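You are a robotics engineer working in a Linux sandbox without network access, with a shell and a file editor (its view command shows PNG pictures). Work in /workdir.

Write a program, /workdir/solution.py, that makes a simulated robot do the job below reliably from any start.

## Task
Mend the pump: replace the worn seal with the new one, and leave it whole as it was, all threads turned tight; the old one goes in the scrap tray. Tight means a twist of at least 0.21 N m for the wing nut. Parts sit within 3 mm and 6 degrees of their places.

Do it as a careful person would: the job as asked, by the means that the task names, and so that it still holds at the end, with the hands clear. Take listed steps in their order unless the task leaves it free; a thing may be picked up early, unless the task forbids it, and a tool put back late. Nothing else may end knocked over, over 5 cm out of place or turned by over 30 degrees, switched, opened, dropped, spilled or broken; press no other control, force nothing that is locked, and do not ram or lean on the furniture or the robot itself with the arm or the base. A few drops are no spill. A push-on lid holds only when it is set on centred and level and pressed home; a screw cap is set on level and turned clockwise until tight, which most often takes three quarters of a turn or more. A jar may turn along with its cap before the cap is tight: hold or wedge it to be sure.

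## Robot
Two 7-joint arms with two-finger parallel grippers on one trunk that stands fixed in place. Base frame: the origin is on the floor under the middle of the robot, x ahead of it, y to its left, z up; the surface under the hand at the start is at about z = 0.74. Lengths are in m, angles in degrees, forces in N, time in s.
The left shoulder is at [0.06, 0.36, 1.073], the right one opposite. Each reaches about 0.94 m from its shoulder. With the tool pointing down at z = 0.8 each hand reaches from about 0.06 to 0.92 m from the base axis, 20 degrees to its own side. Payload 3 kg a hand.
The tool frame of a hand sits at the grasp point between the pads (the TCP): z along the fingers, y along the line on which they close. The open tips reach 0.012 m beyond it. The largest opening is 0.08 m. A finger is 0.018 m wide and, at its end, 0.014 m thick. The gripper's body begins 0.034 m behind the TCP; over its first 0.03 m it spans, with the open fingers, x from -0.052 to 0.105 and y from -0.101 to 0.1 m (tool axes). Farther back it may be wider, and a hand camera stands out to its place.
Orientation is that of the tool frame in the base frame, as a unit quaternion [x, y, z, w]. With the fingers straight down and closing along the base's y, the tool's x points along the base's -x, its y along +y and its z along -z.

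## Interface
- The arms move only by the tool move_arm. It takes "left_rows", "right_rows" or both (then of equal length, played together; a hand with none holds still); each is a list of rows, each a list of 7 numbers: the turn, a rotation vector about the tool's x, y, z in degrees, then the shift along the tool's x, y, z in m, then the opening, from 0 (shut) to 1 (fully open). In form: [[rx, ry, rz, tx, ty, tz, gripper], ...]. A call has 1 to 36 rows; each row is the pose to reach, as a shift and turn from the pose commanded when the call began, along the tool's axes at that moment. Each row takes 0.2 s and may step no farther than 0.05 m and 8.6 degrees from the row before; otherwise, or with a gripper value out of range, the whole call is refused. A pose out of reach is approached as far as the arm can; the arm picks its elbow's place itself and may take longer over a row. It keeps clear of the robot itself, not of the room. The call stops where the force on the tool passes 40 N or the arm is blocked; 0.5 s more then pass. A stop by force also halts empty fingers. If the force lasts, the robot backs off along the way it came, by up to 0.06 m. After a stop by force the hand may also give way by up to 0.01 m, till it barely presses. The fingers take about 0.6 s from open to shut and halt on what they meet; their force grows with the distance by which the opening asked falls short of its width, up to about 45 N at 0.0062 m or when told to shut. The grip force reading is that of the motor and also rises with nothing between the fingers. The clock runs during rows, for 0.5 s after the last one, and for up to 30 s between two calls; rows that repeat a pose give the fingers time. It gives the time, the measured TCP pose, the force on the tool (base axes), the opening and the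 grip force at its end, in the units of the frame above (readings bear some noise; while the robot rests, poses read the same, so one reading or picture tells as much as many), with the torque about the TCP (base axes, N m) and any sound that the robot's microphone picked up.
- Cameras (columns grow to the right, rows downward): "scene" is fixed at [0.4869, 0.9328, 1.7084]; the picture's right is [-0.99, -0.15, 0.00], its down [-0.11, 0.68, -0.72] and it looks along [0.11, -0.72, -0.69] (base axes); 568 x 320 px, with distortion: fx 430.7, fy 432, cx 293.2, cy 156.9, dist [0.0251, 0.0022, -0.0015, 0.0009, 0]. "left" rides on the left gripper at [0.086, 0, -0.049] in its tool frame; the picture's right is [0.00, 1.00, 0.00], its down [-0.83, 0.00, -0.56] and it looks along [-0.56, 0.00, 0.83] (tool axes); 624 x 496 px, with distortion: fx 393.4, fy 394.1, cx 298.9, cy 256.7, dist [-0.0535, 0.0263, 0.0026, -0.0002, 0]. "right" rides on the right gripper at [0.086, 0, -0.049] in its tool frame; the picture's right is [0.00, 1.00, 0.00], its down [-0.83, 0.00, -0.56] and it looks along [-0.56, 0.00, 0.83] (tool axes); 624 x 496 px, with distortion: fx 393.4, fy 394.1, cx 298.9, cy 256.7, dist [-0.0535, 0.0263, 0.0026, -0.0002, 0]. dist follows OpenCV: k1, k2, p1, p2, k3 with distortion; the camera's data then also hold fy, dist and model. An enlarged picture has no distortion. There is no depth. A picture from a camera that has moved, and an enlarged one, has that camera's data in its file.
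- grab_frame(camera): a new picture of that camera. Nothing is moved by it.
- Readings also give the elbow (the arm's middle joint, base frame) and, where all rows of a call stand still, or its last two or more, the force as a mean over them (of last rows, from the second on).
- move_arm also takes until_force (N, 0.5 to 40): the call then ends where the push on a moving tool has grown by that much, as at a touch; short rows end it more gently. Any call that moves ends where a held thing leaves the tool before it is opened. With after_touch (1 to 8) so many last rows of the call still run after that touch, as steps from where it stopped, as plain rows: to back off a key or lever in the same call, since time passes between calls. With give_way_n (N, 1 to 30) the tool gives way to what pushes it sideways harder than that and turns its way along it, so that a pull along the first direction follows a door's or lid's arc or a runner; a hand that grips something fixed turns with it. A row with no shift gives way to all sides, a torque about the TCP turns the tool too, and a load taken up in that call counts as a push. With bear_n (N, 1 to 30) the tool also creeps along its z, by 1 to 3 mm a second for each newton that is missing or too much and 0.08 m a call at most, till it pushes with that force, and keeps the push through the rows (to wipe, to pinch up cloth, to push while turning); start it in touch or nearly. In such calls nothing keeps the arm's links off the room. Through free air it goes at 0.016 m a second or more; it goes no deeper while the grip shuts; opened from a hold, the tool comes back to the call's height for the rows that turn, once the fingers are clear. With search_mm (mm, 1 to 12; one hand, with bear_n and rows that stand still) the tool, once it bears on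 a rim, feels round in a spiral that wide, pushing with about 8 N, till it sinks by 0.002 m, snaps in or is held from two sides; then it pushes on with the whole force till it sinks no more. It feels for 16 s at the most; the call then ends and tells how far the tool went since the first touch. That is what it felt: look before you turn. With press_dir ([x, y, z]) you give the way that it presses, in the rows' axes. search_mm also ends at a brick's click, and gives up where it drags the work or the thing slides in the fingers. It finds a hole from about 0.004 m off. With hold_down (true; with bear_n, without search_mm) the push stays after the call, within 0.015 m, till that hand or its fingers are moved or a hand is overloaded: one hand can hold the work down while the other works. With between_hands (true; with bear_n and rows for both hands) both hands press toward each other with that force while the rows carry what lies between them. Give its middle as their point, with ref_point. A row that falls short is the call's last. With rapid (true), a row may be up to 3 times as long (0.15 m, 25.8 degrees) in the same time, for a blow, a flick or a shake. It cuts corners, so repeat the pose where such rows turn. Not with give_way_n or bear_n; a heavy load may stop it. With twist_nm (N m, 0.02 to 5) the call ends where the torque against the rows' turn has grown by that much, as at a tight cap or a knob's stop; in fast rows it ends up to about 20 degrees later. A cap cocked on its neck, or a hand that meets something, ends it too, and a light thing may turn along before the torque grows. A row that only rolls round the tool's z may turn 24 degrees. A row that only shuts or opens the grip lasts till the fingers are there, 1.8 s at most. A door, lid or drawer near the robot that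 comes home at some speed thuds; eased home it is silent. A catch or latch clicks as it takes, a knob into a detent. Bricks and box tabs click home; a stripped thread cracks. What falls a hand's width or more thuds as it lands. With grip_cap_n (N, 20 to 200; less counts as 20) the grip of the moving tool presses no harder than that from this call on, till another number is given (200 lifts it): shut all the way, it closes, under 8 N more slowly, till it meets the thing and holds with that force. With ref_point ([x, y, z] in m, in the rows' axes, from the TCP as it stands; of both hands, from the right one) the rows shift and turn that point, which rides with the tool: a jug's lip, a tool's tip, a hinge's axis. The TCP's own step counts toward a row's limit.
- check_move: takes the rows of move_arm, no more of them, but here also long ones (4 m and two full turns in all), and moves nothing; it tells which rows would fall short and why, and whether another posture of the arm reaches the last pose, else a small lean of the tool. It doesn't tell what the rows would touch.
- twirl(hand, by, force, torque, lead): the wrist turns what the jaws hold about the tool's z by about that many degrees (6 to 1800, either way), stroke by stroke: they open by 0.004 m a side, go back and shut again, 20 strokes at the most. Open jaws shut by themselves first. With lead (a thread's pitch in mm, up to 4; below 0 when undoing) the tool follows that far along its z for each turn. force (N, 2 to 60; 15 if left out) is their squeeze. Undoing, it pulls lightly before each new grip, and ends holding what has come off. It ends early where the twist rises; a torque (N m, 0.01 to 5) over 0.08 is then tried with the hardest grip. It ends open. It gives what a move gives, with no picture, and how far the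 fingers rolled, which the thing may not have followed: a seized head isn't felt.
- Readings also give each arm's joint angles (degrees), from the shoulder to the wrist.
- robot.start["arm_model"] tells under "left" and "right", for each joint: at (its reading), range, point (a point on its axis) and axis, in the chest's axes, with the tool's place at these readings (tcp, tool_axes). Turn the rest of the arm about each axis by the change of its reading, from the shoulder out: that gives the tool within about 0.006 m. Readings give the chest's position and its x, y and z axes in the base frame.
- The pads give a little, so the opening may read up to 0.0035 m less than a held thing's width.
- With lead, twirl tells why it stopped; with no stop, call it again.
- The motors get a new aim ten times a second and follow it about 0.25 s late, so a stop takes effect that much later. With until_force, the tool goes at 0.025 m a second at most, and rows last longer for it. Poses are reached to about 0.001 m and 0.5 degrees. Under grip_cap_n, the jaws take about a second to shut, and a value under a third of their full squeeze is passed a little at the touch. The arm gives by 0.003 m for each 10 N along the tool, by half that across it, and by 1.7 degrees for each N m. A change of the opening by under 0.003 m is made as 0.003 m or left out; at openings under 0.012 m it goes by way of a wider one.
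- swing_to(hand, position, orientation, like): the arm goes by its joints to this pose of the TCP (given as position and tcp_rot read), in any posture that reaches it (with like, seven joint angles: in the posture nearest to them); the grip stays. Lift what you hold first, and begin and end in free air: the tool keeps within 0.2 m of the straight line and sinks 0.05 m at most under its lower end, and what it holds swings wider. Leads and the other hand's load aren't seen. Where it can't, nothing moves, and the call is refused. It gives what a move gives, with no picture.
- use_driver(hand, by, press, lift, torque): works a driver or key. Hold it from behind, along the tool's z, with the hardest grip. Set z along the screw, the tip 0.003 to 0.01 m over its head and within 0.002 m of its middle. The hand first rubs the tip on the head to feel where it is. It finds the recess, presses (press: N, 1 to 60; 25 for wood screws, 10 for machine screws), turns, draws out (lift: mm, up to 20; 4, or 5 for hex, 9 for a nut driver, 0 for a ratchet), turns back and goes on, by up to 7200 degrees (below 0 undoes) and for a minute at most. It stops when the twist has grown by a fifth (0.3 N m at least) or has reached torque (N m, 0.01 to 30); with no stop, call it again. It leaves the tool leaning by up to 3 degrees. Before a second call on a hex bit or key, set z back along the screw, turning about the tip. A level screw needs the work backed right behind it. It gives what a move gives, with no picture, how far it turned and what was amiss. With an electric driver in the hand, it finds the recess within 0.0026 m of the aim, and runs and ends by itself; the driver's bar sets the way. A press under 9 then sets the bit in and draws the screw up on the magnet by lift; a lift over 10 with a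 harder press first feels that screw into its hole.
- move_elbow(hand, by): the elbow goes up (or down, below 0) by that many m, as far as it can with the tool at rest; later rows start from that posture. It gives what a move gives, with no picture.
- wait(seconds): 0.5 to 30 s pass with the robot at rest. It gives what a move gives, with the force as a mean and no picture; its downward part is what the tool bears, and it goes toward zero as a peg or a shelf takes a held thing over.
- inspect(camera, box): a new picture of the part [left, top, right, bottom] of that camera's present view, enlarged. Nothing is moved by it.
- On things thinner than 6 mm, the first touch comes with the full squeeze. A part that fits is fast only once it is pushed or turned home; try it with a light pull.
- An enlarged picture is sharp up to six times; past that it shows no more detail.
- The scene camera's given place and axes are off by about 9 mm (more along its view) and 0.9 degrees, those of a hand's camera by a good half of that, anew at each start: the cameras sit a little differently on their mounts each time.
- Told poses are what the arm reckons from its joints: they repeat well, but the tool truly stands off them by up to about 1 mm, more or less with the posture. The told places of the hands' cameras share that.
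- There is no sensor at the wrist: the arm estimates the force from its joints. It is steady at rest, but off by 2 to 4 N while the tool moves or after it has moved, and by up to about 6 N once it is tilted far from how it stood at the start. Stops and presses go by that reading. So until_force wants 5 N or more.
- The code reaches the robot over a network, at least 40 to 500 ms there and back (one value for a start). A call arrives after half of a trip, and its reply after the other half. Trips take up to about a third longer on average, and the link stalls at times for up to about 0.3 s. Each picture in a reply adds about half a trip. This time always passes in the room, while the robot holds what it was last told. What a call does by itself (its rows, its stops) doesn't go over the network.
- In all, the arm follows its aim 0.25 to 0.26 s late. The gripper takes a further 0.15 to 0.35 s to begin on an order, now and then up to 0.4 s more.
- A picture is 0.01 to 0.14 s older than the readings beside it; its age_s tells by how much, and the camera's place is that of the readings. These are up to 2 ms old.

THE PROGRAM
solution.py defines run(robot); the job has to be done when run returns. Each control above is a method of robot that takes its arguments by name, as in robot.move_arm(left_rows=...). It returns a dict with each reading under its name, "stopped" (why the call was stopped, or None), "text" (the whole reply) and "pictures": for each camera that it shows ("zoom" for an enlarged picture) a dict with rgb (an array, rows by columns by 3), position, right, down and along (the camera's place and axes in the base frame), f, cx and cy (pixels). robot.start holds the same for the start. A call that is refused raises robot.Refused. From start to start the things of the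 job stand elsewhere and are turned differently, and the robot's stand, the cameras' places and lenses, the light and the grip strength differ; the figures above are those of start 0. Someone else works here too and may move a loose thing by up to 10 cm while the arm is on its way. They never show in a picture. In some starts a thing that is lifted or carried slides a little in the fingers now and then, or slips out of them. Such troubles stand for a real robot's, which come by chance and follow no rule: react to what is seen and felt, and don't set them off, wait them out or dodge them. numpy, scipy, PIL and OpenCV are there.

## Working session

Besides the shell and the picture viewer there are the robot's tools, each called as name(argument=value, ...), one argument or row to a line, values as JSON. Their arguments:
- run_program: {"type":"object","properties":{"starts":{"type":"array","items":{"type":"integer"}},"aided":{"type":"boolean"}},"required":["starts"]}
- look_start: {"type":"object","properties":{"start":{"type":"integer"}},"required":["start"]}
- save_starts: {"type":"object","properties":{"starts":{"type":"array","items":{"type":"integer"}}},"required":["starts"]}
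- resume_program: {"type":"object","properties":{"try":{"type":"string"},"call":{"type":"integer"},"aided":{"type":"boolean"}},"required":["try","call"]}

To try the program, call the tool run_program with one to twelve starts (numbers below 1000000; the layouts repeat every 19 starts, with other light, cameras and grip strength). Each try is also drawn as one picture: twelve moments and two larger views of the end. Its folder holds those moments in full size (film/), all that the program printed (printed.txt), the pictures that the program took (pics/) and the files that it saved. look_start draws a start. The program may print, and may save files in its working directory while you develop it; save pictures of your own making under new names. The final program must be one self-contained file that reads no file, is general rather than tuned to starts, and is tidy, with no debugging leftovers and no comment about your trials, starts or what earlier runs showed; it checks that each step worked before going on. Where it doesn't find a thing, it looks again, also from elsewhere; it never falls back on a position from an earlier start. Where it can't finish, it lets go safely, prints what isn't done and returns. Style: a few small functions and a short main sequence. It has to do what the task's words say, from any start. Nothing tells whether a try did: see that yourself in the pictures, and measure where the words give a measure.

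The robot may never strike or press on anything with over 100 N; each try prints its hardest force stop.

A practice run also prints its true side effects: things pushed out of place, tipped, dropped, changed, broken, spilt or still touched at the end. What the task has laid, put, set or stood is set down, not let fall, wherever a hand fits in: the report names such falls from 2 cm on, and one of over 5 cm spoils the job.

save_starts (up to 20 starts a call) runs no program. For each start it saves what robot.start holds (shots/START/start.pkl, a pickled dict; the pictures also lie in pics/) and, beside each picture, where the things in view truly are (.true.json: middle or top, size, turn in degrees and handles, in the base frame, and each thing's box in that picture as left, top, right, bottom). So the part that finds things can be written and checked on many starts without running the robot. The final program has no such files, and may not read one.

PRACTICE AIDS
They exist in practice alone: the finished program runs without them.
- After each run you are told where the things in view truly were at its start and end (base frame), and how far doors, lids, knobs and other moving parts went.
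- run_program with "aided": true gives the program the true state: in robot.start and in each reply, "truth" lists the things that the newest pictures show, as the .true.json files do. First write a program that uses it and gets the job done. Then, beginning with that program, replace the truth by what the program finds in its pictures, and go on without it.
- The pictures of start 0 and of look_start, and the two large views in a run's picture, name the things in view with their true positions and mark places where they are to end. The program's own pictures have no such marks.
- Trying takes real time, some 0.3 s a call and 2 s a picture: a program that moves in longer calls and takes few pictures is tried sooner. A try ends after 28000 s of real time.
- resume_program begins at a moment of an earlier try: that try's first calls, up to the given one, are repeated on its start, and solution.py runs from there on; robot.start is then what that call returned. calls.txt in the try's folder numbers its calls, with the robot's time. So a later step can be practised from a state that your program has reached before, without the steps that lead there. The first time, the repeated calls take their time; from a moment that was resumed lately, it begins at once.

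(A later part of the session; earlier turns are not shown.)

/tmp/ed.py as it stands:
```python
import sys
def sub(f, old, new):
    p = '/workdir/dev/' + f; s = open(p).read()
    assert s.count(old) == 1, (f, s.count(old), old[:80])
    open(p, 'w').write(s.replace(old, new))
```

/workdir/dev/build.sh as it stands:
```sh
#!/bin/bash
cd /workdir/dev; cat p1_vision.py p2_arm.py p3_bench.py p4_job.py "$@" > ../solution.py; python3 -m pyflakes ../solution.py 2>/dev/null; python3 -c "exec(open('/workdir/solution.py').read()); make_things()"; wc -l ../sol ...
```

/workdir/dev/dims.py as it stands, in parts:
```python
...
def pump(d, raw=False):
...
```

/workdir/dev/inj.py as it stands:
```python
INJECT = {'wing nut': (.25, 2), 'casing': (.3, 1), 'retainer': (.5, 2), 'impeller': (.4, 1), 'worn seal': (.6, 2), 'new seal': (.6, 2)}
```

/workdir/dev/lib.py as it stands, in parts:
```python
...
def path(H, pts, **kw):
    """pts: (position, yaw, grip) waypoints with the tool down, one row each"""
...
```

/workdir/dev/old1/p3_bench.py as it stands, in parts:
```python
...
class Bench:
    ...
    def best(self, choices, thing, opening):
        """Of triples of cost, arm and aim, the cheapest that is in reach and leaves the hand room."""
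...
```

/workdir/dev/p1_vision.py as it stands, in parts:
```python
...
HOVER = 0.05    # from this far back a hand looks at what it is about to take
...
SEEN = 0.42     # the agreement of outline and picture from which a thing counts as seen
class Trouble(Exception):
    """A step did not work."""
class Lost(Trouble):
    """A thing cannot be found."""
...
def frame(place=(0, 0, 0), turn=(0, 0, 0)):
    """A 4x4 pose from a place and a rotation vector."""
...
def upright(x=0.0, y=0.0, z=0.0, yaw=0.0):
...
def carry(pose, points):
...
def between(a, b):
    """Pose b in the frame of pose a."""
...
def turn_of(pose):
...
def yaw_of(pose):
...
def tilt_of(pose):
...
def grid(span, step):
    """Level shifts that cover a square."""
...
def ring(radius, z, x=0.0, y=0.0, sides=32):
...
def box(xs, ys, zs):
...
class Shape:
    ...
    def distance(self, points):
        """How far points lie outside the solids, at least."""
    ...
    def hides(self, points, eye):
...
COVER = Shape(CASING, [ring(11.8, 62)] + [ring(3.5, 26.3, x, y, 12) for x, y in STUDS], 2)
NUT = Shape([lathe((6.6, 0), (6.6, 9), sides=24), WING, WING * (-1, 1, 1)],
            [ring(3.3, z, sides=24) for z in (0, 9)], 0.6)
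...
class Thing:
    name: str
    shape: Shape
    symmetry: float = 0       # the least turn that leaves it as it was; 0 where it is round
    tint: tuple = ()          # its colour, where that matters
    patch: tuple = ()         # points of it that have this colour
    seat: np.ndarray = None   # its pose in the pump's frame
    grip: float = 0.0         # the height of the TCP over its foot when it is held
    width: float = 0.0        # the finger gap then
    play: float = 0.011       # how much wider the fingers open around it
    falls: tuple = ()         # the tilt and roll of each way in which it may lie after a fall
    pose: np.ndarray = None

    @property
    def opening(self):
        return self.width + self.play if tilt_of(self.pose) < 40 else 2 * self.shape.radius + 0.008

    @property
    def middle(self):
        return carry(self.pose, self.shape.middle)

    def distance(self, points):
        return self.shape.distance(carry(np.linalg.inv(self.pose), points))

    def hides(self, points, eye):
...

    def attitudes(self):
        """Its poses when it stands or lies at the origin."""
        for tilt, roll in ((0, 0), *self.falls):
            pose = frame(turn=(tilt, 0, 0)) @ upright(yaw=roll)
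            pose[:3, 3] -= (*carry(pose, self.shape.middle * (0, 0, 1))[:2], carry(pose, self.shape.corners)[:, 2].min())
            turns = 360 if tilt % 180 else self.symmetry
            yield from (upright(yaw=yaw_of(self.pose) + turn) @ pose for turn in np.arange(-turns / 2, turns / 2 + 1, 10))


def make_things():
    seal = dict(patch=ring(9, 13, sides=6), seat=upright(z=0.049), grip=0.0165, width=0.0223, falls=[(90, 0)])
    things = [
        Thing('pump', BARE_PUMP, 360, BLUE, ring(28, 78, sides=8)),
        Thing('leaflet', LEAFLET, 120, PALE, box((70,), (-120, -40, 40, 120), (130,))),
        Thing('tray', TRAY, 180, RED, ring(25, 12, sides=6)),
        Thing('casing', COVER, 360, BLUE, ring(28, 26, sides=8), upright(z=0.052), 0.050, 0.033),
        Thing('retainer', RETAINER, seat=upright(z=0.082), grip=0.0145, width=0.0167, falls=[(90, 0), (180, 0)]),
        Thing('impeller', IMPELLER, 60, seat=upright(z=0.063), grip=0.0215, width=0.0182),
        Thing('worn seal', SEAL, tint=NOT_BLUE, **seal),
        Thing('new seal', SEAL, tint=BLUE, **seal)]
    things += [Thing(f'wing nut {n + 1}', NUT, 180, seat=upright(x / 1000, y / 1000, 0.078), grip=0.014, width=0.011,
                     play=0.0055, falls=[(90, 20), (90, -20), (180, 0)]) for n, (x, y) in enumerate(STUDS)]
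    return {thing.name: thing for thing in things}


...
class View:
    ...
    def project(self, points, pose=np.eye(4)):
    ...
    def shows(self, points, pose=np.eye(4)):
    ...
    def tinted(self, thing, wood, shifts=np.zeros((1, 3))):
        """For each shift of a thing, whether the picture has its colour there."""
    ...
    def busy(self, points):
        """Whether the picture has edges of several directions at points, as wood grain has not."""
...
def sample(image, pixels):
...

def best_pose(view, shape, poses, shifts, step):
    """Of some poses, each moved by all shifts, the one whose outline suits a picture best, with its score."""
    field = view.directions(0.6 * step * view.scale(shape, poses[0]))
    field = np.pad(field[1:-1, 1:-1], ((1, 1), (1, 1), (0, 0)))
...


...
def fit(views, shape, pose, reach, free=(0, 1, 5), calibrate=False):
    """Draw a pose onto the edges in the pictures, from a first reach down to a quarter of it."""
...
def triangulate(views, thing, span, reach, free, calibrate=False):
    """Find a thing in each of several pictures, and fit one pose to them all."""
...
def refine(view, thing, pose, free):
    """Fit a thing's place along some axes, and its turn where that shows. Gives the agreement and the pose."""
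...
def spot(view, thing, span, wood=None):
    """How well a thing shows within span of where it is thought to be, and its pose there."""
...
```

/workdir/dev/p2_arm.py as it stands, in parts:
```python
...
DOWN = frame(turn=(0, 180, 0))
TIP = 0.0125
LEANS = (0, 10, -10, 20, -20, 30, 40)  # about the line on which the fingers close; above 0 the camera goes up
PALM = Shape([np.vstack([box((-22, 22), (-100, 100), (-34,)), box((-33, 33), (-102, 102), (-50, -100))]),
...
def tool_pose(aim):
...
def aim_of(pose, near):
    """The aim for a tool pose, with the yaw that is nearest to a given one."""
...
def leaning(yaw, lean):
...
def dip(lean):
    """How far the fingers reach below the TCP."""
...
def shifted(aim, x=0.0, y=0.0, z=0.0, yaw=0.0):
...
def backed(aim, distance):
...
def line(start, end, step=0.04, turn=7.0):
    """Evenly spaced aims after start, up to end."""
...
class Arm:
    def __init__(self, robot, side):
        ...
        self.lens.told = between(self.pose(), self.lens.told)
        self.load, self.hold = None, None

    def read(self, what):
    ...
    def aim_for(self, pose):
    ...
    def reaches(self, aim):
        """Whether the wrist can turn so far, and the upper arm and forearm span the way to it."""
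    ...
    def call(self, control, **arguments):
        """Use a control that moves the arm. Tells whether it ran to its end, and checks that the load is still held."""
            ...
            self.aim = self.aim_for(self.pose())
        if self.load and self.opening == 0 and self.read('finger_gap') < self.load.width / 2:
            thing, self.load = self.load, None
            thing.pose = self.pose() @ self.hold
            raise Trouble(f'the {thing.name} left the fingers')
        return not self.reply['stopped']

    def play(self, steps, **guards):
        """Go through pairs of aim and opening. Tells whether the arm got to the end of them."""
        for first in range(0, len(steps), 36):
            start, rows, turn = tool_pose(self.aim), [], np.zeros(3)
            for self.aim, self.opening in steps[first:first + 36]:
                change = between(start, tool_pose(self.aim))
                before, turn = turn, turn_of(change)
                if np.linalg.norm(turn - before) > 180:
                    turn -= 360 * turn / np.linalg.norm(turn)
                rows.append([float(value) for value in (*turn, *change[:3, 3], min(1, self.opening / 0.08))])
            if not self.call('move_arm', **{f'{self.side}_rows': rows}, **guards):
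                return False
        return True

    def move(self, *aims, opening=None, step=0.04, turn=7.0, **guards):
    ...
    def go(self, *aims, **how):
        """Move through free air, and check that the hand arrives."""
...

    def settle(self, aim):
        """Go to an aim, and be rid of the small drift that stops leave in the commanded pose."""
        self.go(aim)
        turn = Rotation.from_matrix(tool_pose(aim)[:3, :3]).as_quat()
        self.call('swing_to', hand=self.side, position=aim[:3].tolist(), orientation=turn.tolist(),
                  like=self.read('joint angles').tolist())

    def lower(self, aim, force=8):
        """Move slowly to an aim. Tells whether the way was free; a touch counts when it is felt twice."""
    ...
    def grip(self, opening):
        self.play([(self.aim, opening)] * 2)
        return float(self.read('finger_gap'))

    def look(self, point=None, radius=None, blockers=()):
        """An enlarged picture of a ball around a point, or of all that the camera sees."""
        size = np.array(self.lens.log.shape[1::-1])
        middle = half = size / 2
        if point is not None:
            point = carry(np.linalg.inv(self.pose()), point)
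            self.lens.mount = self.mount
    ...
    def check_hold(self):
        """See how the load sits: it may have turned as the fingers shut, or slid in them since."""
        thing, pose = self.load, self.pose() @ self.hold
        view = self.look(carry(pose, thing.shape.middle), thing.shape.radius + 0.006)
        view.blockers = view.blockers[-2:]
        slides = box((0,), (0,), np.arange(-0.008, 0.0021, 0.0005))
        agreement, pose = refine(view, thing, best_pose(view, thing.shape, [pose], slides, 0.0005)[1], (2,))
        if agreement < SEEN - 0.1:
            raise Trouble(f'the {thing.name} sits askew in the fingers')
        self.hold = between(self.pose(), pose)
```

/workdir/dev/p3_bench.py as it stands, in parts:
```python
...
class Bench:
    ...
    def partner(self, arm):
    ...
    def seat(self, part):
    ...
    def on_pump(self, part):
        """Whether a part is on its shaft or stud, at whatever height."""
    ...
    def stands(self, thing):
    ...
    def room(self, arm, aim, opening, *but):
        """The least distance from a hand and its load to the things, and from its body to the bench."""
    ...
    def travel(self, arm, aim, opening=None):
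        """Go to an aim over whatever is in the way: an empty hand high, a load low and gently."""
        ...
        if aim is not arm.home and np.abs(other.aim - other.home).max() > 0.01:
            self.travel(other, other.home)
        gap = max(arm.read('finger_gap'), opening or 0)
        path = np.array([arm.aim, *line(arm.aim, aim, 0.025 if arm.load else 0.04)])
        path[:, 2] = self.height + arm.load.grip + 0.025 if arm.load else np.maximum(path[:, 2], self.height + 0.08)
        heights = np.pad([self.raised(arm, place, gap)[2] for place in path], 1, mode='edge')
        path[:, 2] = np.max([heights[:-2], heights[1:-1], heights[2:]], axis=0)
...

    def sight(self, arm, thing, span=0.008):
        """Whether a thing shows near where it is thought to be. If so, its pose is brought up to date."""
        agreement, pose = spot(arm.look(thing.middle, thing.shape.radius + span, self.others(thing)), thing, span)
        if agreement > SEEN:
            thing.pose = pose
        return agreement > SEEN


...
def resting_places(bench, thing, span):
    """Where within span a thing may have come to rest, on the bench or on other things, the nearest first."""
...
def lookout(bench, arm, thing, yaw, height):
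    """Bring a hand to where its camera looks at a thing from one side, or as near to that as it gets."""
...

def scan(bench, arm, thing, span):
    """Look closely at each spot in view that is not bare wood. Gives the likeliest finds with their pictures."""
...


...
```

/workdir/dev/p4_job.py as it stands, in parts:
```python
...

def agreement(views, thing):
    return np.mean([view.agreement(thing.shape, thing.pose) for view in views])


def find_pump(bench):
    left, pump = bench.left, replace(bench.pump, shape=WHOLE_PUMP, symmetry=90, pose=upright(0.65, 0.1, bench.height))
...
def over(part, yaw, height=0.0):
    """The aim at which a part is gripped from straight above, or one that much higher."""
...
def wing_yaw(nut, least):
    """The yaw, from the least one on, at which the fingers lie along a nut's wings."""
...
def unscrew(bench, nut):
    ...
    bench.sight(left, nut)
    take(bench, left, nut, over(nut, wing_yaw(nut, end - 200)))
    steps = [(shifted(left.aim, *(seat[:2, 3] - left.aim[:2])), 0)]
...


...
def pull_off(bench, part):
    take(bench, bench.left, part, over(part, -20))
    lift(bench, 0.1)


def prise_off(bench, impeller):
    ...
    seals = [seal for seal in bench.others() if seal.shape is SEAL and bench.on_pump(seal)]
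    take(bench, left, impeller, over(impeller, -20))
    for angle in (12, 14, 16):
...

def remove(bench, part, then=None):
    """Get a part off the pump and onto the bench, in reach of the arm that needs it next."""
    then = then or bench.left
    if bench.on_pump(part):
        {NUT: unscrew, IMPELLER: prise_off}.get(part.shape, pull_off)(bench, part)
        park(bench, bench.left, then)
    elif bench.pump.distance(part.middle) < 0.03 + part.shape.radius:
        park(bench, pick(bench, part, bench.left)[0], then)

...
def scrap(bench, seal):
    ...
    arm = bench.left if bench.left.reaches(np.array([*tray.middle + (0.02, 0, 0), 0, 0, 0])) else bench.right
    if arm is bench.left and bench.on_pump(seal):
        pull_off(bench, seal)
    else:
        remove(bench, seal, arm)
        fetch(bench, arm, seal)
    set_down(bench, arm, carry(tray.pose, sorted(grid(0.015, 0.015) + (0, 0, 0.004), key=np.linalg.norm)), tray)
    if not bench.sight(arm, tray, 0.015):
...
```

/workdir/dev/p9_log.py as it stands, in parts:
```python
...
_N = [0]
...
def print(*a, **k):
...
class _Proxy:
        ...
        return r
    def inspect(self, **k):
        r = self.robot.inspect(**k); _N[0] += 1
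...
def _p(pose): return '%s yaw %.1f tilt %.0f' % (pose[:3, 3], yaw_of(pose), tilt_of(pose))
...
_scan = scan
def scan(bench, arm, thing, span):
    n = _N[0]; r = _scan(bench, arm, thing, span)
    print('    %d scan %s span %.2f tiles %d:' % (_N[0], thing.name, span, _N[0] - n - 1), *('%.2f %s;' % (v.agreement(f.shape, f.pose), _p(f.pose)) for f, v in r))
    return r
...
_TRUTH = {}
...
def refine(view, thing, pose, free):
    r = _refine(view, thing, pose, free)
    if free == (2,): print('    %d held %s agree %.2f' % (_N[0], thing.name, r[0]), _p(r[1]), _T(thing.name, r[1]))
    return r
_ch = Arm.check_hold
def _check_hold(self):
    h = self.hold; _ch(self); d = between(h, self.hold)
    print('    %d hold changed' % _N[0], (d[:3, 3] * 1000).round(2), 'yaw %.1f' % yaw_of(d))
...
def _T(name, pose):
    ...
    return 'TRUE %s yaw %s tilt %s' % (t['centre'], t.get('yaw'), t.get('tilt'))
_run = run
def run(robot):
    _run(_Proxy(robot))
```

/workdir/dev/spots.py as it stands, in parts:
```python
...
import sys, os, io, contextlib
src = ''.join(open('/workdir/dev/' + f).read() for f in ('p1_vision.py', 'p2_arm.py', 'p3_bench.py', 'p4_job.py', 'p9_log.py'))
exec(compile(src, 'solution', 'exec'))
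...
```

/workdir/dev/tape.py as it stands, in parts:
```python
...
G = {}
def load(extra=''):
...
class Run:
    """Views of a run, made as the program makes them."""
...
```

```bash
cd /workdir/dev; mkdir -p old; cp p?_*.py old/; python3 - <<'E'
import sys; sys.path.insert(0,'/tmp')
from ed import sub
# --- vision
sub('p1_vision.py','''    @property
    def opening(self):
        return self.width + self.play if tilt_of(self.pose) < 40 else 2 * self.shape.radius + 0.008
''','''    @property
    def opening(self):
        return self.width + self.play
''')
sub('p1_vision.py','''    def attitudes(self):
        """Its poses when it stands or lies at the origin."""
        for tilt, roll in ((0, 0), *self.falls):
            pose = frame(turn=(tilt, 0, 0)) @ upright(yaw=roll)
            pose[:3, 3] -= (*carry(pose, self.shape.middle * (0, 0, 1))[:2], carry(pose, self.shape.corners)[:, 2].min())
            turns = 360 if tilt % 180 else self.symmetry
            yield from (upright(yaw=yaw_of(self.pose) + turn) @ pose for turn in np.arange(-turns / 2, turns / 2 + 1, 10))
''','''    def attitudes(self, askew):
        """Its poses at the origin: those in which it rests on level ground, or those in which it leans on something."""
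        slants = product(range(15, 180, 30), range(0, self.symmetry or 1, 45))
        for tilt, roll in slants if askew else ((0, 0), *self.falls):
            pose = frame(turn=(tilt, 0, 0)) @ upright(yaw=roll)
            lowest = carry(pose, self.shape.corners)[:, 2].min()
            pose[:3, 3] -= (*carry(pose, self.shape.middle * (0, 0, 1))[:2], lowest)
            half = 180 if tilt % 180 else self.symmetry // 2
            yield from (upright(yaw=yaw_of(self.pose) + turn) @ pose for turn in range(-half, half + 1, 10 + 5 * askew))
''')
sub('p1_vision.py',"symmetry: float = 0 ","symmetry: int = 0   ")
sub('p1_vision.py',"falls=[(90, 20), (90, -20), (180, 0)])","falls=[(90, 20), (90, -20), (120, 0), (180, 0)])")
sub('p1_vision.py',"grip=0.0215, width=0.0182)","grip=0.0215, width=0.0182, falls=[(15, 0)])")

# --- arm
sub('p2_arm.py',"LEANS = (0, 10, -10, 20, -20, 30, 40)","LEANS = range(-30, 51, 10)")
sub('p2_arm.py',"        self.load, self.hold = None, None\n","        self.load, self.hold, self.least_gap = None, None, 0.0\n")
sub('p2_arm.py','''        if self.load and self.opening == 0 and self.read('finger_gap') < self.load.width / 2:
            thing, self.load = self.load, None
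            thing.pose = self.pose() @ self.hold
            raise Trouble(f'the {thing.name} left the fingers')
        return not self.reply['stopped']

    def play(self, steps, **guards):
        """Go through pairs of aim and opening. Tells whether the arm got to the end of them."""
        for first in range(0, len(steps), 36):
            start, rows, turn = tool_pose(self.aim), [], np.zeros(3)
            for self.aim, self.opening in steps[first:first + 36]:
                change = between(start, tool_pose(self.aim))
                before, turn = turn, turn_of(change)
                if np.linalg.norm(turn - before) > 180:
                    turn -= 360 * turn / np.linalg.norm(turn)
                rows.append([float(value) for value in (*turn, *change[:3, 3], min(1, self.opening / 0.08))])
            if not self.call('move_arm', **{f'{self.side}_rows': rows}, **guards):
                return False
        return True
''','''        if self.load and self.opening == 0 and self.read('finger_gap') < self.least_gap:
            thing = self.load
            thing.pose = self.pose() @ self.hold
            self.let_go(thing)
            raise Trouble(f'the {thing.name} left the fingers')
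        return not self.reply['stopped']

    def rows(self, steps):
        """Pairs of aim and opening, as the robot takes them."""
        rows, turn = [], np.zeros(3)
        for aim, opening in steps:
            change = between(tool_pose(self.aim), tool_pose(aim))
            before, turn = turn, turn_of(change)
            if np.linalg.norm(turn - before) > 180:
                turn -= 360 * turn / np.linalg.norm(turn)
            rows.append([float(value) for value in (*turn, *change[:3, 3], min(1, opening / 0.08))])
        return {f'{self.side}_rows': rows}

    def gets_to(self, aim):
        """Whether the robot's own check lets the hand come down on an aim."""
        steps = [(each, self.opening) for each in (*line(self.aim, backed(aim, HOVER), 0.2, 45), aim)]
        return not self.robot.check_move(**self.rows(steps)).get(f'{self.side} hand would fall short')

    def play(self, steps, **guards):
        """Go through pairs of aim and opening. Tells whether the arm got to the end of them."""
        for first in range(0, len(steps), 36):
            rows = self.rows(steps[first:first + 36])
            self.aim, self.opening = steps[first:first + 36][-1]
            if not self.call('move_arm', **rows, **guards):
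                return False
        return True
''')
sub('p2_arm.py','''    def settle(self, aim):
        """Go to an aim, and be rid of the small drift that stops leave in the commanded pose."""
        self.go(aim)
        turn = Rotation.from_matrix(tool_pose(aim)[:3, :3]).as_quat()
        self.call('swing_to', hand=self.side, position=aim[:3].tolist(), orientation=turn.tolist(),
                  like=self.read('joint angles').tolist())
''','''    def settle(self, aim, like=None):
        """Go to an aim, and be rid of the drift that stops leave in the commanded pose. Joint angles may be given."""
        self.go(aim)
        turn = Rotation.from_matrix(tool_pose(aim)[:3, :3]).as_quat()
        self.call('swing_to', hand=self.side, position=aim[:3].tolist(), orientation=turn.tolist(),
                  like=list(like or self.reply[f'{self.side}_joint angles']))
''')
sub('p2_arm.py','''        return float(self.read('finger_gap'))

''','''        return float(self.read('finger_gap'))

    def let_go(self, thing):
        self.load = None
        self.grip(max(self.read('finger_gap'), thing.width) + thing.play)
        self.move(backed(self.aim, HOVER))

''')
sub('p2_arm.py','''        thing, pose = self.load, self.pose() @ self.hold
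        view = self.look(carry(pose, thing.shape.middle), thing.shape.radius + 0.006)
        view.blockers = view.blockers[-2:]
        slides = box((0,), (0,), np.arange(-0.008, 0.0021, 0.0005))
        agreement, pose = refine(view, thing, best_pose(view, thing.shape, [pose], slides, 0.0005)[1], (2,))
        if agreement < SEEN - 0.1:
            raise Trouble(f'the {thing.name} sits askew in the fingers')
        self.hold = between(self.pose(), pose)
''','''        thing, tool = self.load, self.pose()
        view = self.look(carry(tool @ self.hold, thing.shape.middle), thing.shape.radius + 0.006)
        view.told = between(tool, view.told)
        view.blockers = [replace(finger, pose=between(tool, finger.pose)) for finger in view.blockers[-2:]]
        slides = box((0,), np.linspace(-0.001, 0.001, 5), np.linspace(-0.002, 0.008, 21))
        agreement, hold = refine(view, thing, best_pose(view, thing.shape, [self.hold], slides, 0.0005)[1], (1, 2))
        if agreement < SEEN - 0.07:
            raise Trouble(f'the {thing.name} sits askew in the fingers')
        self.hold = hold
''')

# --- bench
sub('p3_bench.py','''            self.travel(other, other.home)
        gap =''','''            self.travel(other, other.home)
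        if aim is not arm.home and not arm.load and abs(arm.read('joint angles')[2]) > 45:
            self.travel(arm, arm.home)  # the upper arm has twisted by and by
            arm.settle(arm.home, arm.robot.start[f'{arm.side}_joint angles'])
        gap =''')
s=open('p3_bench.py').read()
a=s.index('def scan('); 
s=s[:a]+'''def scan(bench, arm, thing, span, askew):
    """Look closely at each spot in view that is not bare wood. Gives the likeliest finds with their pictures."""
    shape, others, finds = thing.shape, bench.others(thing), []
    view, places, step = arm.look(blockers=others), resting_places(bench, thing, span), shape.radius / 14
    big = shape.radius > 0.04
    places = places[view.tinted(replace(thing, pose=np.eye(4)), bench.wood, places) if big
                    else view.busy(places + shape.middle)]
    places = places[view.shows(places[:, None] + ring(0.007, shape.middle[2] * 2, sides=4)).sum(axis=1) > 1]
    while len(places):
        near = np.linalg.norm(places - places[0], axis=1) < 0.04
        middle, tile, places = places[near].mean(axis=0), places[near], places[~near]
        view = arm.look(middle + shape.middle, 0.03 + shape.radius, others)
        shifts = (tile[:, None] - middle + grid(0.0022, step)).reshape(-1, 3)
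        _, pose = best_pose(view, shape, [frame(middle) @ pose for pose in thing.attitudes(askew)], shifts, step)
        pose = fit([view], shape, fit([view], shape, pose, 1.5 * step), step, (0, 1, 3, 4, 5))
        finds.append((view.agreement(shape, pose), replace(thing, pose=pose), view))
    return [find[1:] for find in sorted(finds, key=lambda find: -find[0])[:4] if find[0] > SEEN - 0.05]


def confirm(bench, arm, thing, find, view, yaw):
    """Check a find from another side, also for which end is up. If it holds, the thing gets its pose."""
    lookout(bench, arm, find, yaw, 0.19)
    views = [view, arm.look(find.middle, find.shape.radius + 0.015, bench.others(thing))]
    ends = [find.pose, find.pose @ frame((0, 0, 2 * find.shape.middle[2]), (180, 0, 0))]
    fits = [replace(find, pose=triangulate(views, replace(find, pose=pose), 0.012, find.shape.radius / 12, range(6)))
            for pose in ends[:1 if find.symmetry else 2]]
    find = max(fits, key=lambda each: agreement(views, each))
    if (agreement(views, find) < SEEN or min(agreement([each], find) for each in views) < SEEN - 0.1
            or thing.tint and not any(each.tinted(find, bench.wood) for each in views)
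            or any(other.shape is find.shape and other.distance(find.middle) < 0.004 for other in bench.others(thing))):
        return False
    level = tilt_of(find.pose) < 8 and abs(find.pose[2, 3] - bench.height) < 0.002
    thing.pose = upright(*find.pose[:2, 3], bench.height, yaw_of(find.pose)) if level else find.pose
    return True


def hunt(bench, thing):
    """Look for a thing from all sides: near where it was last, then farther off, then for it lying askew."""
    arm = bench.left if thing.pose[1, 3] > -0.1 else bench.right
    yaws = list(arm.sign * np.array([0, -90, 75, -180]))
    for (span, askew), yaw in product(((0.12, False), (0.35, False), (0.15, True)), yaws):
        lookout(bench, arm, thing, yaw, 0.25)
        sides = sorted(yaws, key=lambda each: abs(each - yaw))[1:3]
        for (find, view), side in product(scan(bench, arm, thing, span, askew), sides):
            if confirm(bench, arm, thing, find, view, side):
                return
    raise Lost(f'the {thing.name} is nowhere to be seen')


# Picking up and setting down

def cheapest(bench, choices, *but):
    """Of choices of cost, arm, aim and opening, the cheapest that is in reach, has room and has not failed before."""
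    fine, least = [], np.inf
    for cost, arm, aim, opening in sorted(choices, key=lambda choice: choice[0]):
        if cost < least and arm.reaches(aim) and arm.reaches(backed(aim, HOVER)):
            rooms = np.array([bench.room(arm, backed(aim, back), opening, *but) for back in (0, 0.01, 0.03, HOVER)])
            cost += 4000 * np.maximum(0, 0.012 - rooms).sum()
            cost += 100 * sum(np.all(np.abs(aim - miss) < (0.01, 0.01, 0.01, 5, 5, 25)) for miss in bench.misses)
            if rooms.min() > 0.001 and cost < least and arm.gets_to(aim):
                fine, least = [arm, aim, opening], cost
    return fine


def rest_cost(pose):
    """How bad it is to let go of a thing in a pose: it should stand, or tip onto its foot, or else lie on its side."""
    return 3 * tilt_of(pose) if tilt_of(pose) < 35 else 150 + abs(tilt_of(pose) - 90)


def grasps(thing):
    """Tool poses at which the fingers can shut on a thing, each with its cost and the opening that it needs."""
    tilt, yaw, corners = tilt_of(thing.pose), yaw_of(thing.pose), carry(thing.pose, thing.shape.corners)
    lying = 40 < tilt < 140
    if lying:
        yaw = np.degrees(np.arctan2(thing.pose[1, 2], thing.pose[0, 2]))
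    if tilt < 40:
        tips = carry(thing.pose, (0, 0, thing.grip - 0.008)) - (0, 0, TIP - 0.008)
    else:
        tips = (*thing.middle[:2], corners[:, 2].min() + 0.002)
    for turn, lean in product(range(0, 360, 15), LEANS):
        tool = frame(tips) @ upright(z=dip(lean)) @ leaning(yaw + turn, lean)
        hold, (x, y, z) = between(tool, thing.pose), carry(np.linalg.inv(tool), corners).T
        cost = 40 * (lean != 0) + min(rest_cost(leaning(0, then) @ hold) for then in LEANS[1:-1])
        cost += 2 * tilt_of(hold @ DOWN) * (tilt < 40) + 200 * (turn % 180 > 0) * (lying or thing.shape is NUT)
        yield cost, tool, 2 * np.abs(y[(z < TIP) & (np.abs(x) < 0.015)]).max(initial=thing.width / 2) + 0.009


def choose_grasp(bench, thing, first):
    """An arm, the first if it can, with an aim and opening at which it sees a thing and takes it best."""
    choices, top = [], thing.middle + ring(0.006, thing.shape.middle[2], sides=4)
    for arm, (cost, tool, opening) in product((first, bench.partner(first)), grasps(thing)):
        aim, eye = arm.aim_for(tool), carry(tool, arm.lens.eye() - (0, 0, HOVER))
        if arm.reaches(aim) and opening < 0.08 and all(other.hides(top, eye).sum() < 2 for other in bench.others(thing)):
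            choices.append((cost + abs(aim[5] + 20 * arm.sign) / 10 + 150 * (arm is not first), arm, aim, opening))
    choice = cheapest(bench, choices, thing)
    if not choice:
        raise Trouble(f'no hand can get at the {thing.name}')
    return choice


def take(bench, thing, arm, aim, opening):
    """Look at a thing from just short of an aim, and shut the fingers on it. Tells whether they hold it as usual."""
    hold = between(tool_pose(aim), thing.pose)
    bench.misses.append(aim)
    bench.travel(arm, backed(aim, HOVER), opening)
    if not bench.sight(arm, thing):
        raise Trouble(f'the {thing.name} is not where it was')
    aim = aim_of(thing.pose @ np.linalg.inv(hold), aim[5])
    arm.settle(backed(aim, 0.022))
    gap = arm.grip(0) if arm.lower(aim) or arm.aim[2] < aim[2] + 0.002 else 0
    usual = abs(gap - thing.width) < 0.002
    if not usual and (gap < 0.0015 or bench.on_pump(thing)):
        arm.let_go(thing)
        raise Trouble(f'the fingers missed the {thing.name}')
    arm.load, arm.hold, arm.least_gap = thing, hold, 0.6 * min(gap, thing.width)
    bench.misses.clear()
    return usual


def free_places(bench, arm, then):
    """Places on bare bench with room all round and in an arm's reach: first the near ones with a free way there."""
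    shape, places = arm.load.shape, bench.pump.pose[:3, 3] + grid(0.3, 0.02)
    for other in bench.others():
        tall = max(*other.shape.tops, *shape.tops) > 0.04
        places = places[other.distance(places + (0, 0, 0.003)) > (0.085 if tall else 0.035) + shape.radius]
    costs = np.linalg.norm(places[:, :2] - arm.aim[:2] + (0.1, 0), axis=1)
    for other in bench.others(bench.pump):
        ways = np.linspace(arm.aim[:2], places[:, :2], 20) - other.middle[:2]
        costs += 0.1 * (np.linalg.norm(ways, axis=2).min(axis=0) < min(other.shape.radius, 0.07) + shape.radius)
    for place in places[np.argsort(costs)]:
        rim = place + ring(shape.radius + 0.02, 0)
        tints = (sample(view.log, view.project(rim)) - bench.wood for view in bench.views if view.shows(rim).all())
        reached = (then.reaches(np.array([*place + spare, 0, 0, 0])) for spare in ((0.03, 0, 0.015), (-0.04, 0, 0.1)))
        if all(reached) and any(np.quantile(np.ptp(tint, axis=1), 0.9) < 0.3 for tint in tints):
            yield place


def landings(arm):
    """Aims at which a load rests at the origin, each with its cost."""
    for lean in LEANS:
        held = leaning(0, lean) @ arm.hold
        lowest = min(carry(held, arm.load.shape.corners)[:, 2].min(), -dip(lean) - 0.001)
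        for turn in range(-180, 81, 20):
            tool = upright(yaw=turn * arm.sign) @ upright(-held[0, 3], -held[1, 3], -lowest) @ leaning(0, lean)
            yield rest_cost(held) + abs(turn + 20) / 10, arm.aim_for(tool)


def set_down(bench, arm, places, *but):
    """Carry a load to the first of some places that the hand can get to, leave it there and see how it rests."""
    thing, options = arm.load, list(landings(arm))
    opening = arm.read('finger_gap') + thing.play
    for place in places:
        choice = cheapest(bench, [(cost, arm, shifted(aim, *place), opening) for cost, aim in options], *but)
        if choice:
            break
    else:
        raise Trouble(f'there is no place for the {thing.name}')
    aim = choice[1]
    bench.travel(arm, shifted(aim, z=0.018))
    landed = arm.lower(shifted(aim, z=-0.0005), 14 if thing.shape is COVER else 7)
    pose = arm.pose() @ arm.hold
    thing.pose = upright(*pose[:2, 3], place[2], yaw_of(pose))
    landed = tilt_of(pose) < 8 and (landed or arm.aim[2] < aim[2] + 0.005)
    arm.let_go(thing)
    if not (landed and bench.sight(arm, thing)):
        hunt(bench, thing)


def park(bench, arm, then):
    set_down(bench, arm, free_places(bench, arm, then))


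def pick(bench, thing, first):
    """Lift a thing from wherever it is. Gives the arm, and whether it holds the thing squarely."""
    arm, aim, opening = choose_grasp(bench, thing, first)
    square = take(bench, thing, arm, aim, opening) and bench.stands(thing) and np.abs(aim[3:5]).max() < 1
    arm.go(backed(arm.aim, 0.025), step=0.015)
    return arm, square


def fetch(bench, arm, thing):
    """Take a thing squarely. If it has toppled, or is hard to get at, it is first stood on bare bench."""
    for _ in range(8):
        taker, square = pick(bench, thing, arm)
        if square and taker is arm:
            return
        park(bench, taker, arm)
    raise Trouble(f'the {thing.name} cannot be taken squarely')
'''
open('p3_bench.py','w').write(s)

# --- job
sub('p4_job.py','''def agreement(views, thing):
    return np.mean([view.agreement(thing.shape, thing.pose) for view in views])


''','')
sub('p1_vision.py','''def best_pose(''','''def agreement(views, thing):
    return np.mean([view.agreement(thing.shape, thing.pose) for view in views])


def best_pose(''')
s=open('p4_job.py').read()
import re
s=s.replace("take(bench, left, nut, over(nut, wing_yaw(nut, end - 200)))","take(bench, nut, left, over(nut, wing_yaw(nut, end - 200)), nut.opening)")
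s=s.replace("take(bench, bench.left, part, over(part, -20))","take(bench, part, bench.left, over(part, -20), part.opening)")
s=s.replace("take(bench, left, impeller, over(impeller, -20))","take(bench, impeller, left, over(impeller, -20), impeller.opening)")
s=re.sub(r"let_go\(((?:bench\.)?\w+), ",r"\1.let_go(",s)
open('p4_job.py','w').write(s)
s=open('p3_bench.py').read()
s=s.replace('''        agreement, pose = spot(arm.look(thing.middle, thing.shape.radius + span, self.others(thing)), thing, span)
        if agreement > SEEN:
            thing.pose = pose
        return agreement > SEEN''','''        seen, pose = spot(arm.look(thing.middle, thing.shape.radius + span, self.others(thing)), thing, span)
        if seen > SEEN:
            thing.pose = pose
        return seen > SEEN''')
open('p3_bench.py','w').write(s)
s=open('p2_arm.py').read()
s=s.replace("agreement, hold = refine","seen, hold = refine").replace("if agreement < SEEN - 0.07","if seen < SEEN - 0.07")
open('p2_arm.py','w').write(s)
E
grep -n "let_go\|take(" p4_job.py; ./build.sh
```

```text
128:    take(bench, nut, left, over(nut, wing_yaw(nut, end - 200)), nut.opening)
137:    left.let_go(nut)
145:        left.let_go(part)
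150:    take(bench, part, bench.left, over(part, -20), part.opening)
158:    take(bench, impeller, left, over(impeller, -20), impeller.opening)
168:    left.let_go(impeller)
228:    bench.left.let_go(part)
279:        left.let_go(nut)
326:                arm.let_go(arm.load)
1236 ../solution.py
```

```bash
cd /workdir/dev; python3 - <<'E'
import sys; sys.path.insert(0,'/tmp')
from ed import sub
sub('p4_job.py','''    if arm is bench.left and bench.on_pump(seal):
        pull_off(bench, seal)
    else:
        remove(bench, seal, arm)
        fetch(bench, arm, seal)
''','''    if bench.on_pump(seal):
        pull_off(bench, seal)
    while not arm.load:
        if bench.partner(arm).load:
            park(bench, bench.partner(arm), arm)
        pick(bench, seal, arm)
''')
sub('p4_job.py','''def remove(bench, part, then=None):
    """Get a part off the pump and onto the bench, in reach of the arm that needs it next."""
    then = then or bench.left
''','''def remove(bench, part):
    """Get a part off the pump and onto the bench."""
''')
sub('p4_job.py','''        park(bench, bench.left, then)
''','''        park(bench, bench.left, bench.left)
''')
sub('p4_job.py','''        park(bench, pick(bench, part, bench.left)[0], then)''','''        park(bench, pick(bench, part, bench.left)[0], bench.left)''')
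E
cat > t_hard.py <<'E'
from tape import *; globals().update(load())
import sys,time
R=Run(sys.argv[1]); b=R.bench; G['Arm'].gets_to=lambda s,a:True
rng=np.random.default_rng(0)
b.things['leaflet'].pose=upright(.9,.1,b.height); b.things['tray'].pose=upright(*b.pump.pose[:3,3]+(.06,-.25,0))
print(b.pump.pose[:3,3])
for name,casing in (('wing nut 1',1),('wing nut 1',0),('retainer',0),('worn seal',0)):
    for t in b.things.values():
        if t.seat is not None: t.pose=None
    th=b.things[name]; b.things['casing'].pose=b.seat(b.things['casing']) if casing else None
    th.pose=b.seat(th); P=resting_places(b,th,.13); r=np.linalg.norm(P[:,:2]-b.pump.pose[:2,3],axis=1)
    A=list(th.attitudes(False)); res=[]; t0=time.time()
    while len(res)<40:
        i=rng.integers(len(P))
        if r[i]>.125 or r[i]<.01: continue
        a=A[0] if rng.random()<.3 else A[rng.integers(len(A))]
        th.pose=frame(P[i])@upright(yaw=rng.uniform(0,360))@a
        if min(o.distance(carry(th.pose,th.shape.skin)).min() for o in b.others(th))<-.0005: continue
        try: arm,aim,op=choose_grasp(b,th,b.left); ok=arm.side[0]
        except Trouble: ok='X'
        d=(P[i]-b.pump.pose[:3,3])*1000
        res.append((r[i],'%s%.0f@%.0f/z%.0f'%(ok,r[i]*1000,np.degrees(np.arctan2(d[1],d[0])),d[2]) if ok=='X' else ok))
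    print(name,casing,'%.1fs'%((time.time()-t0)/40),*[x[1] for x in sorted(res)],flush=True)
E
timeout 560 python3 t_hard.py 040_start396
```

```text
[0.675  0.1104 0.7401]
wing nut 1 1 1.2s l l l l X48@36/z14 r l X68@109/z5 r l X75@-25/z5 X75@-25/z5 l l X85@19/z0 l l l l X89@112/z0 l X91@-61/z0 r l l l l l l l l l l l l l l l l l
wing nut 1 0 0.8s l l l l X43@41/z14 l l l l l l l l l l r l X87@3/z0 l l l r l l l l l l l l l l l l l l l l l l
retainer 0 0.8s l l l X40@27/z14 X44@-74/z14 X47@-140/z14 X49@-104/z14 l l l l l X68@-38/z5 l X84@0/z0 l l l l l l l r l l l l l l l l l l l l l l l l l
worn seal 0 0.7s l l l r l X51@21/z14 l l l r l l l l l l l l X94@-27/z0 l X97@30/z0 l l l l l l l l l l l l l l l l l l l
```

```bash
cd /workdir/dev; python3 - <<'E'
import sys; sys.path.insert(0,'/tmp')
from ed import sub
sub('p9_log.py','''    def inspect(self, **k):''','''    def check_move(self, **k):
        r = self.robot.check_move(**k); _N[0] += 1
        bad = [r[key] for key in r if key.endswith('would fall short') and r[key]]
        if bad: print('  %d check_move' % _N[0], str(bad)[:150])
        return r
    def inspect(self, **k):''')
sub('p9_log.py','''def scan(bench, arm, thing, span):
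    n = _N[0]; r = _scan(bench, arm, thing, span)
    print('    %d scan %s span %.2f tiles %d:' % (_N[0], thing.name, span, _N[0] - n - 1)''','''def scan(bench, arm, thing, span, askew):
    n = _N[0]; r = _scan(bench, arm, thing, span, askew)
    print('    %d scan %s span %.2f %s tiles %d:' % (_N[0], thing.name, span, 'askew' * askew, _N[0] - n - 1)''')
sub('p9_log.py','''    if free == (2,): print('    %d held %s agree %.2f' % (_N[0], thing.name, r[0]), _p(r[1]), _T(thing.name, r[1]))''','''    if free == (1, 2): print('    %d held %s agree %.2f' % (_N[0], thing.name, r[0]), _p(r[1]), _T(thing.name, _TRUTH['tool']))''')
sub('p9_log.py','''    h = self.hold; _ch(self)''','''    _TRUTH['tool'] = self.pose(); h = self.hold; _ch(self)''')
sub('p9_log.py','''_run = run
''','''_cg = choose_grasp
def choose_grasp(bench, thing, first):
    r = _cg(bench, thing, first)
    print('    %d grasp %s' % (_N[0], thing.name), _p(thing.pose), r[0].side, r[1], 'opening %.4f' % r[2])
    return r
_run = run
''')
E
grep -h -A12 "check_move" ../runs/0*/calls.txt 2>/dev/null | head -3; grep -rh "would fall short" ../runs/*/printed.txt | head -3 | cut -c1-400; ./build.sh p9_log.py inj.py
```

```text
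1 0.2 s check_move
2 0.5 s check_move
3 2.8 s move_arm
{'stopped': None, 'text': 'left hand would fall short: row 2, 3 (row 2: the arm is stretched; short by 0.196 m and 0.0 degrees; another posture of the arm reaches the last pose)', 'left hand would fall short': 'row 2, 3 (row 2: the arm is stretched; short by 0.196 m and 0.0 degrees; another posture of the arm reaches the last pose)', 'truth': [{'name': 'new seal', 'centre': [0.571, -0.064, 0.747],
1361 ../solution.py
```

```bash
cd /workdir/dev; python3 - <<'E'
import sys; sys.path.insert(0,'/tmp')
from ed import sub
sub('p4_job.py','''        pull_off(bench, seal)
    while not arm.load:
        if bench.partner(arm).load:
            park(bench, bench.partner(arm), arm)
        pick(bench, seal, arm)
''','''        pull_off(bench, seal)
        if arm is bench.right:
            park(bench, bench.left, arm)
    if not arm.load:
        fetch(bench, arm, seal, squarely=False)
''')
sub('p3_bench.py','''def fetch(bench, arm, thing):
    """Take a thing squarely. If it has toppled, or is hard to get at, it is first stood on bare bench."""''','''def fetch(bench, arm, thing, squarely=True):
    """Get a thing into a hand. If it has toppled, or is hard to get at, it is first stood on bare bench."""''')
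sub('p3_bench.py',"        if square and taker is arm:","        if taker is arm and (square or not squarely):")
sub('p3_bench.py',"cannot be taken squarely","cannot be taken as needed")
E
./build.sh p9_log.py inj.py
```

```text
1361 ../solution.py
```

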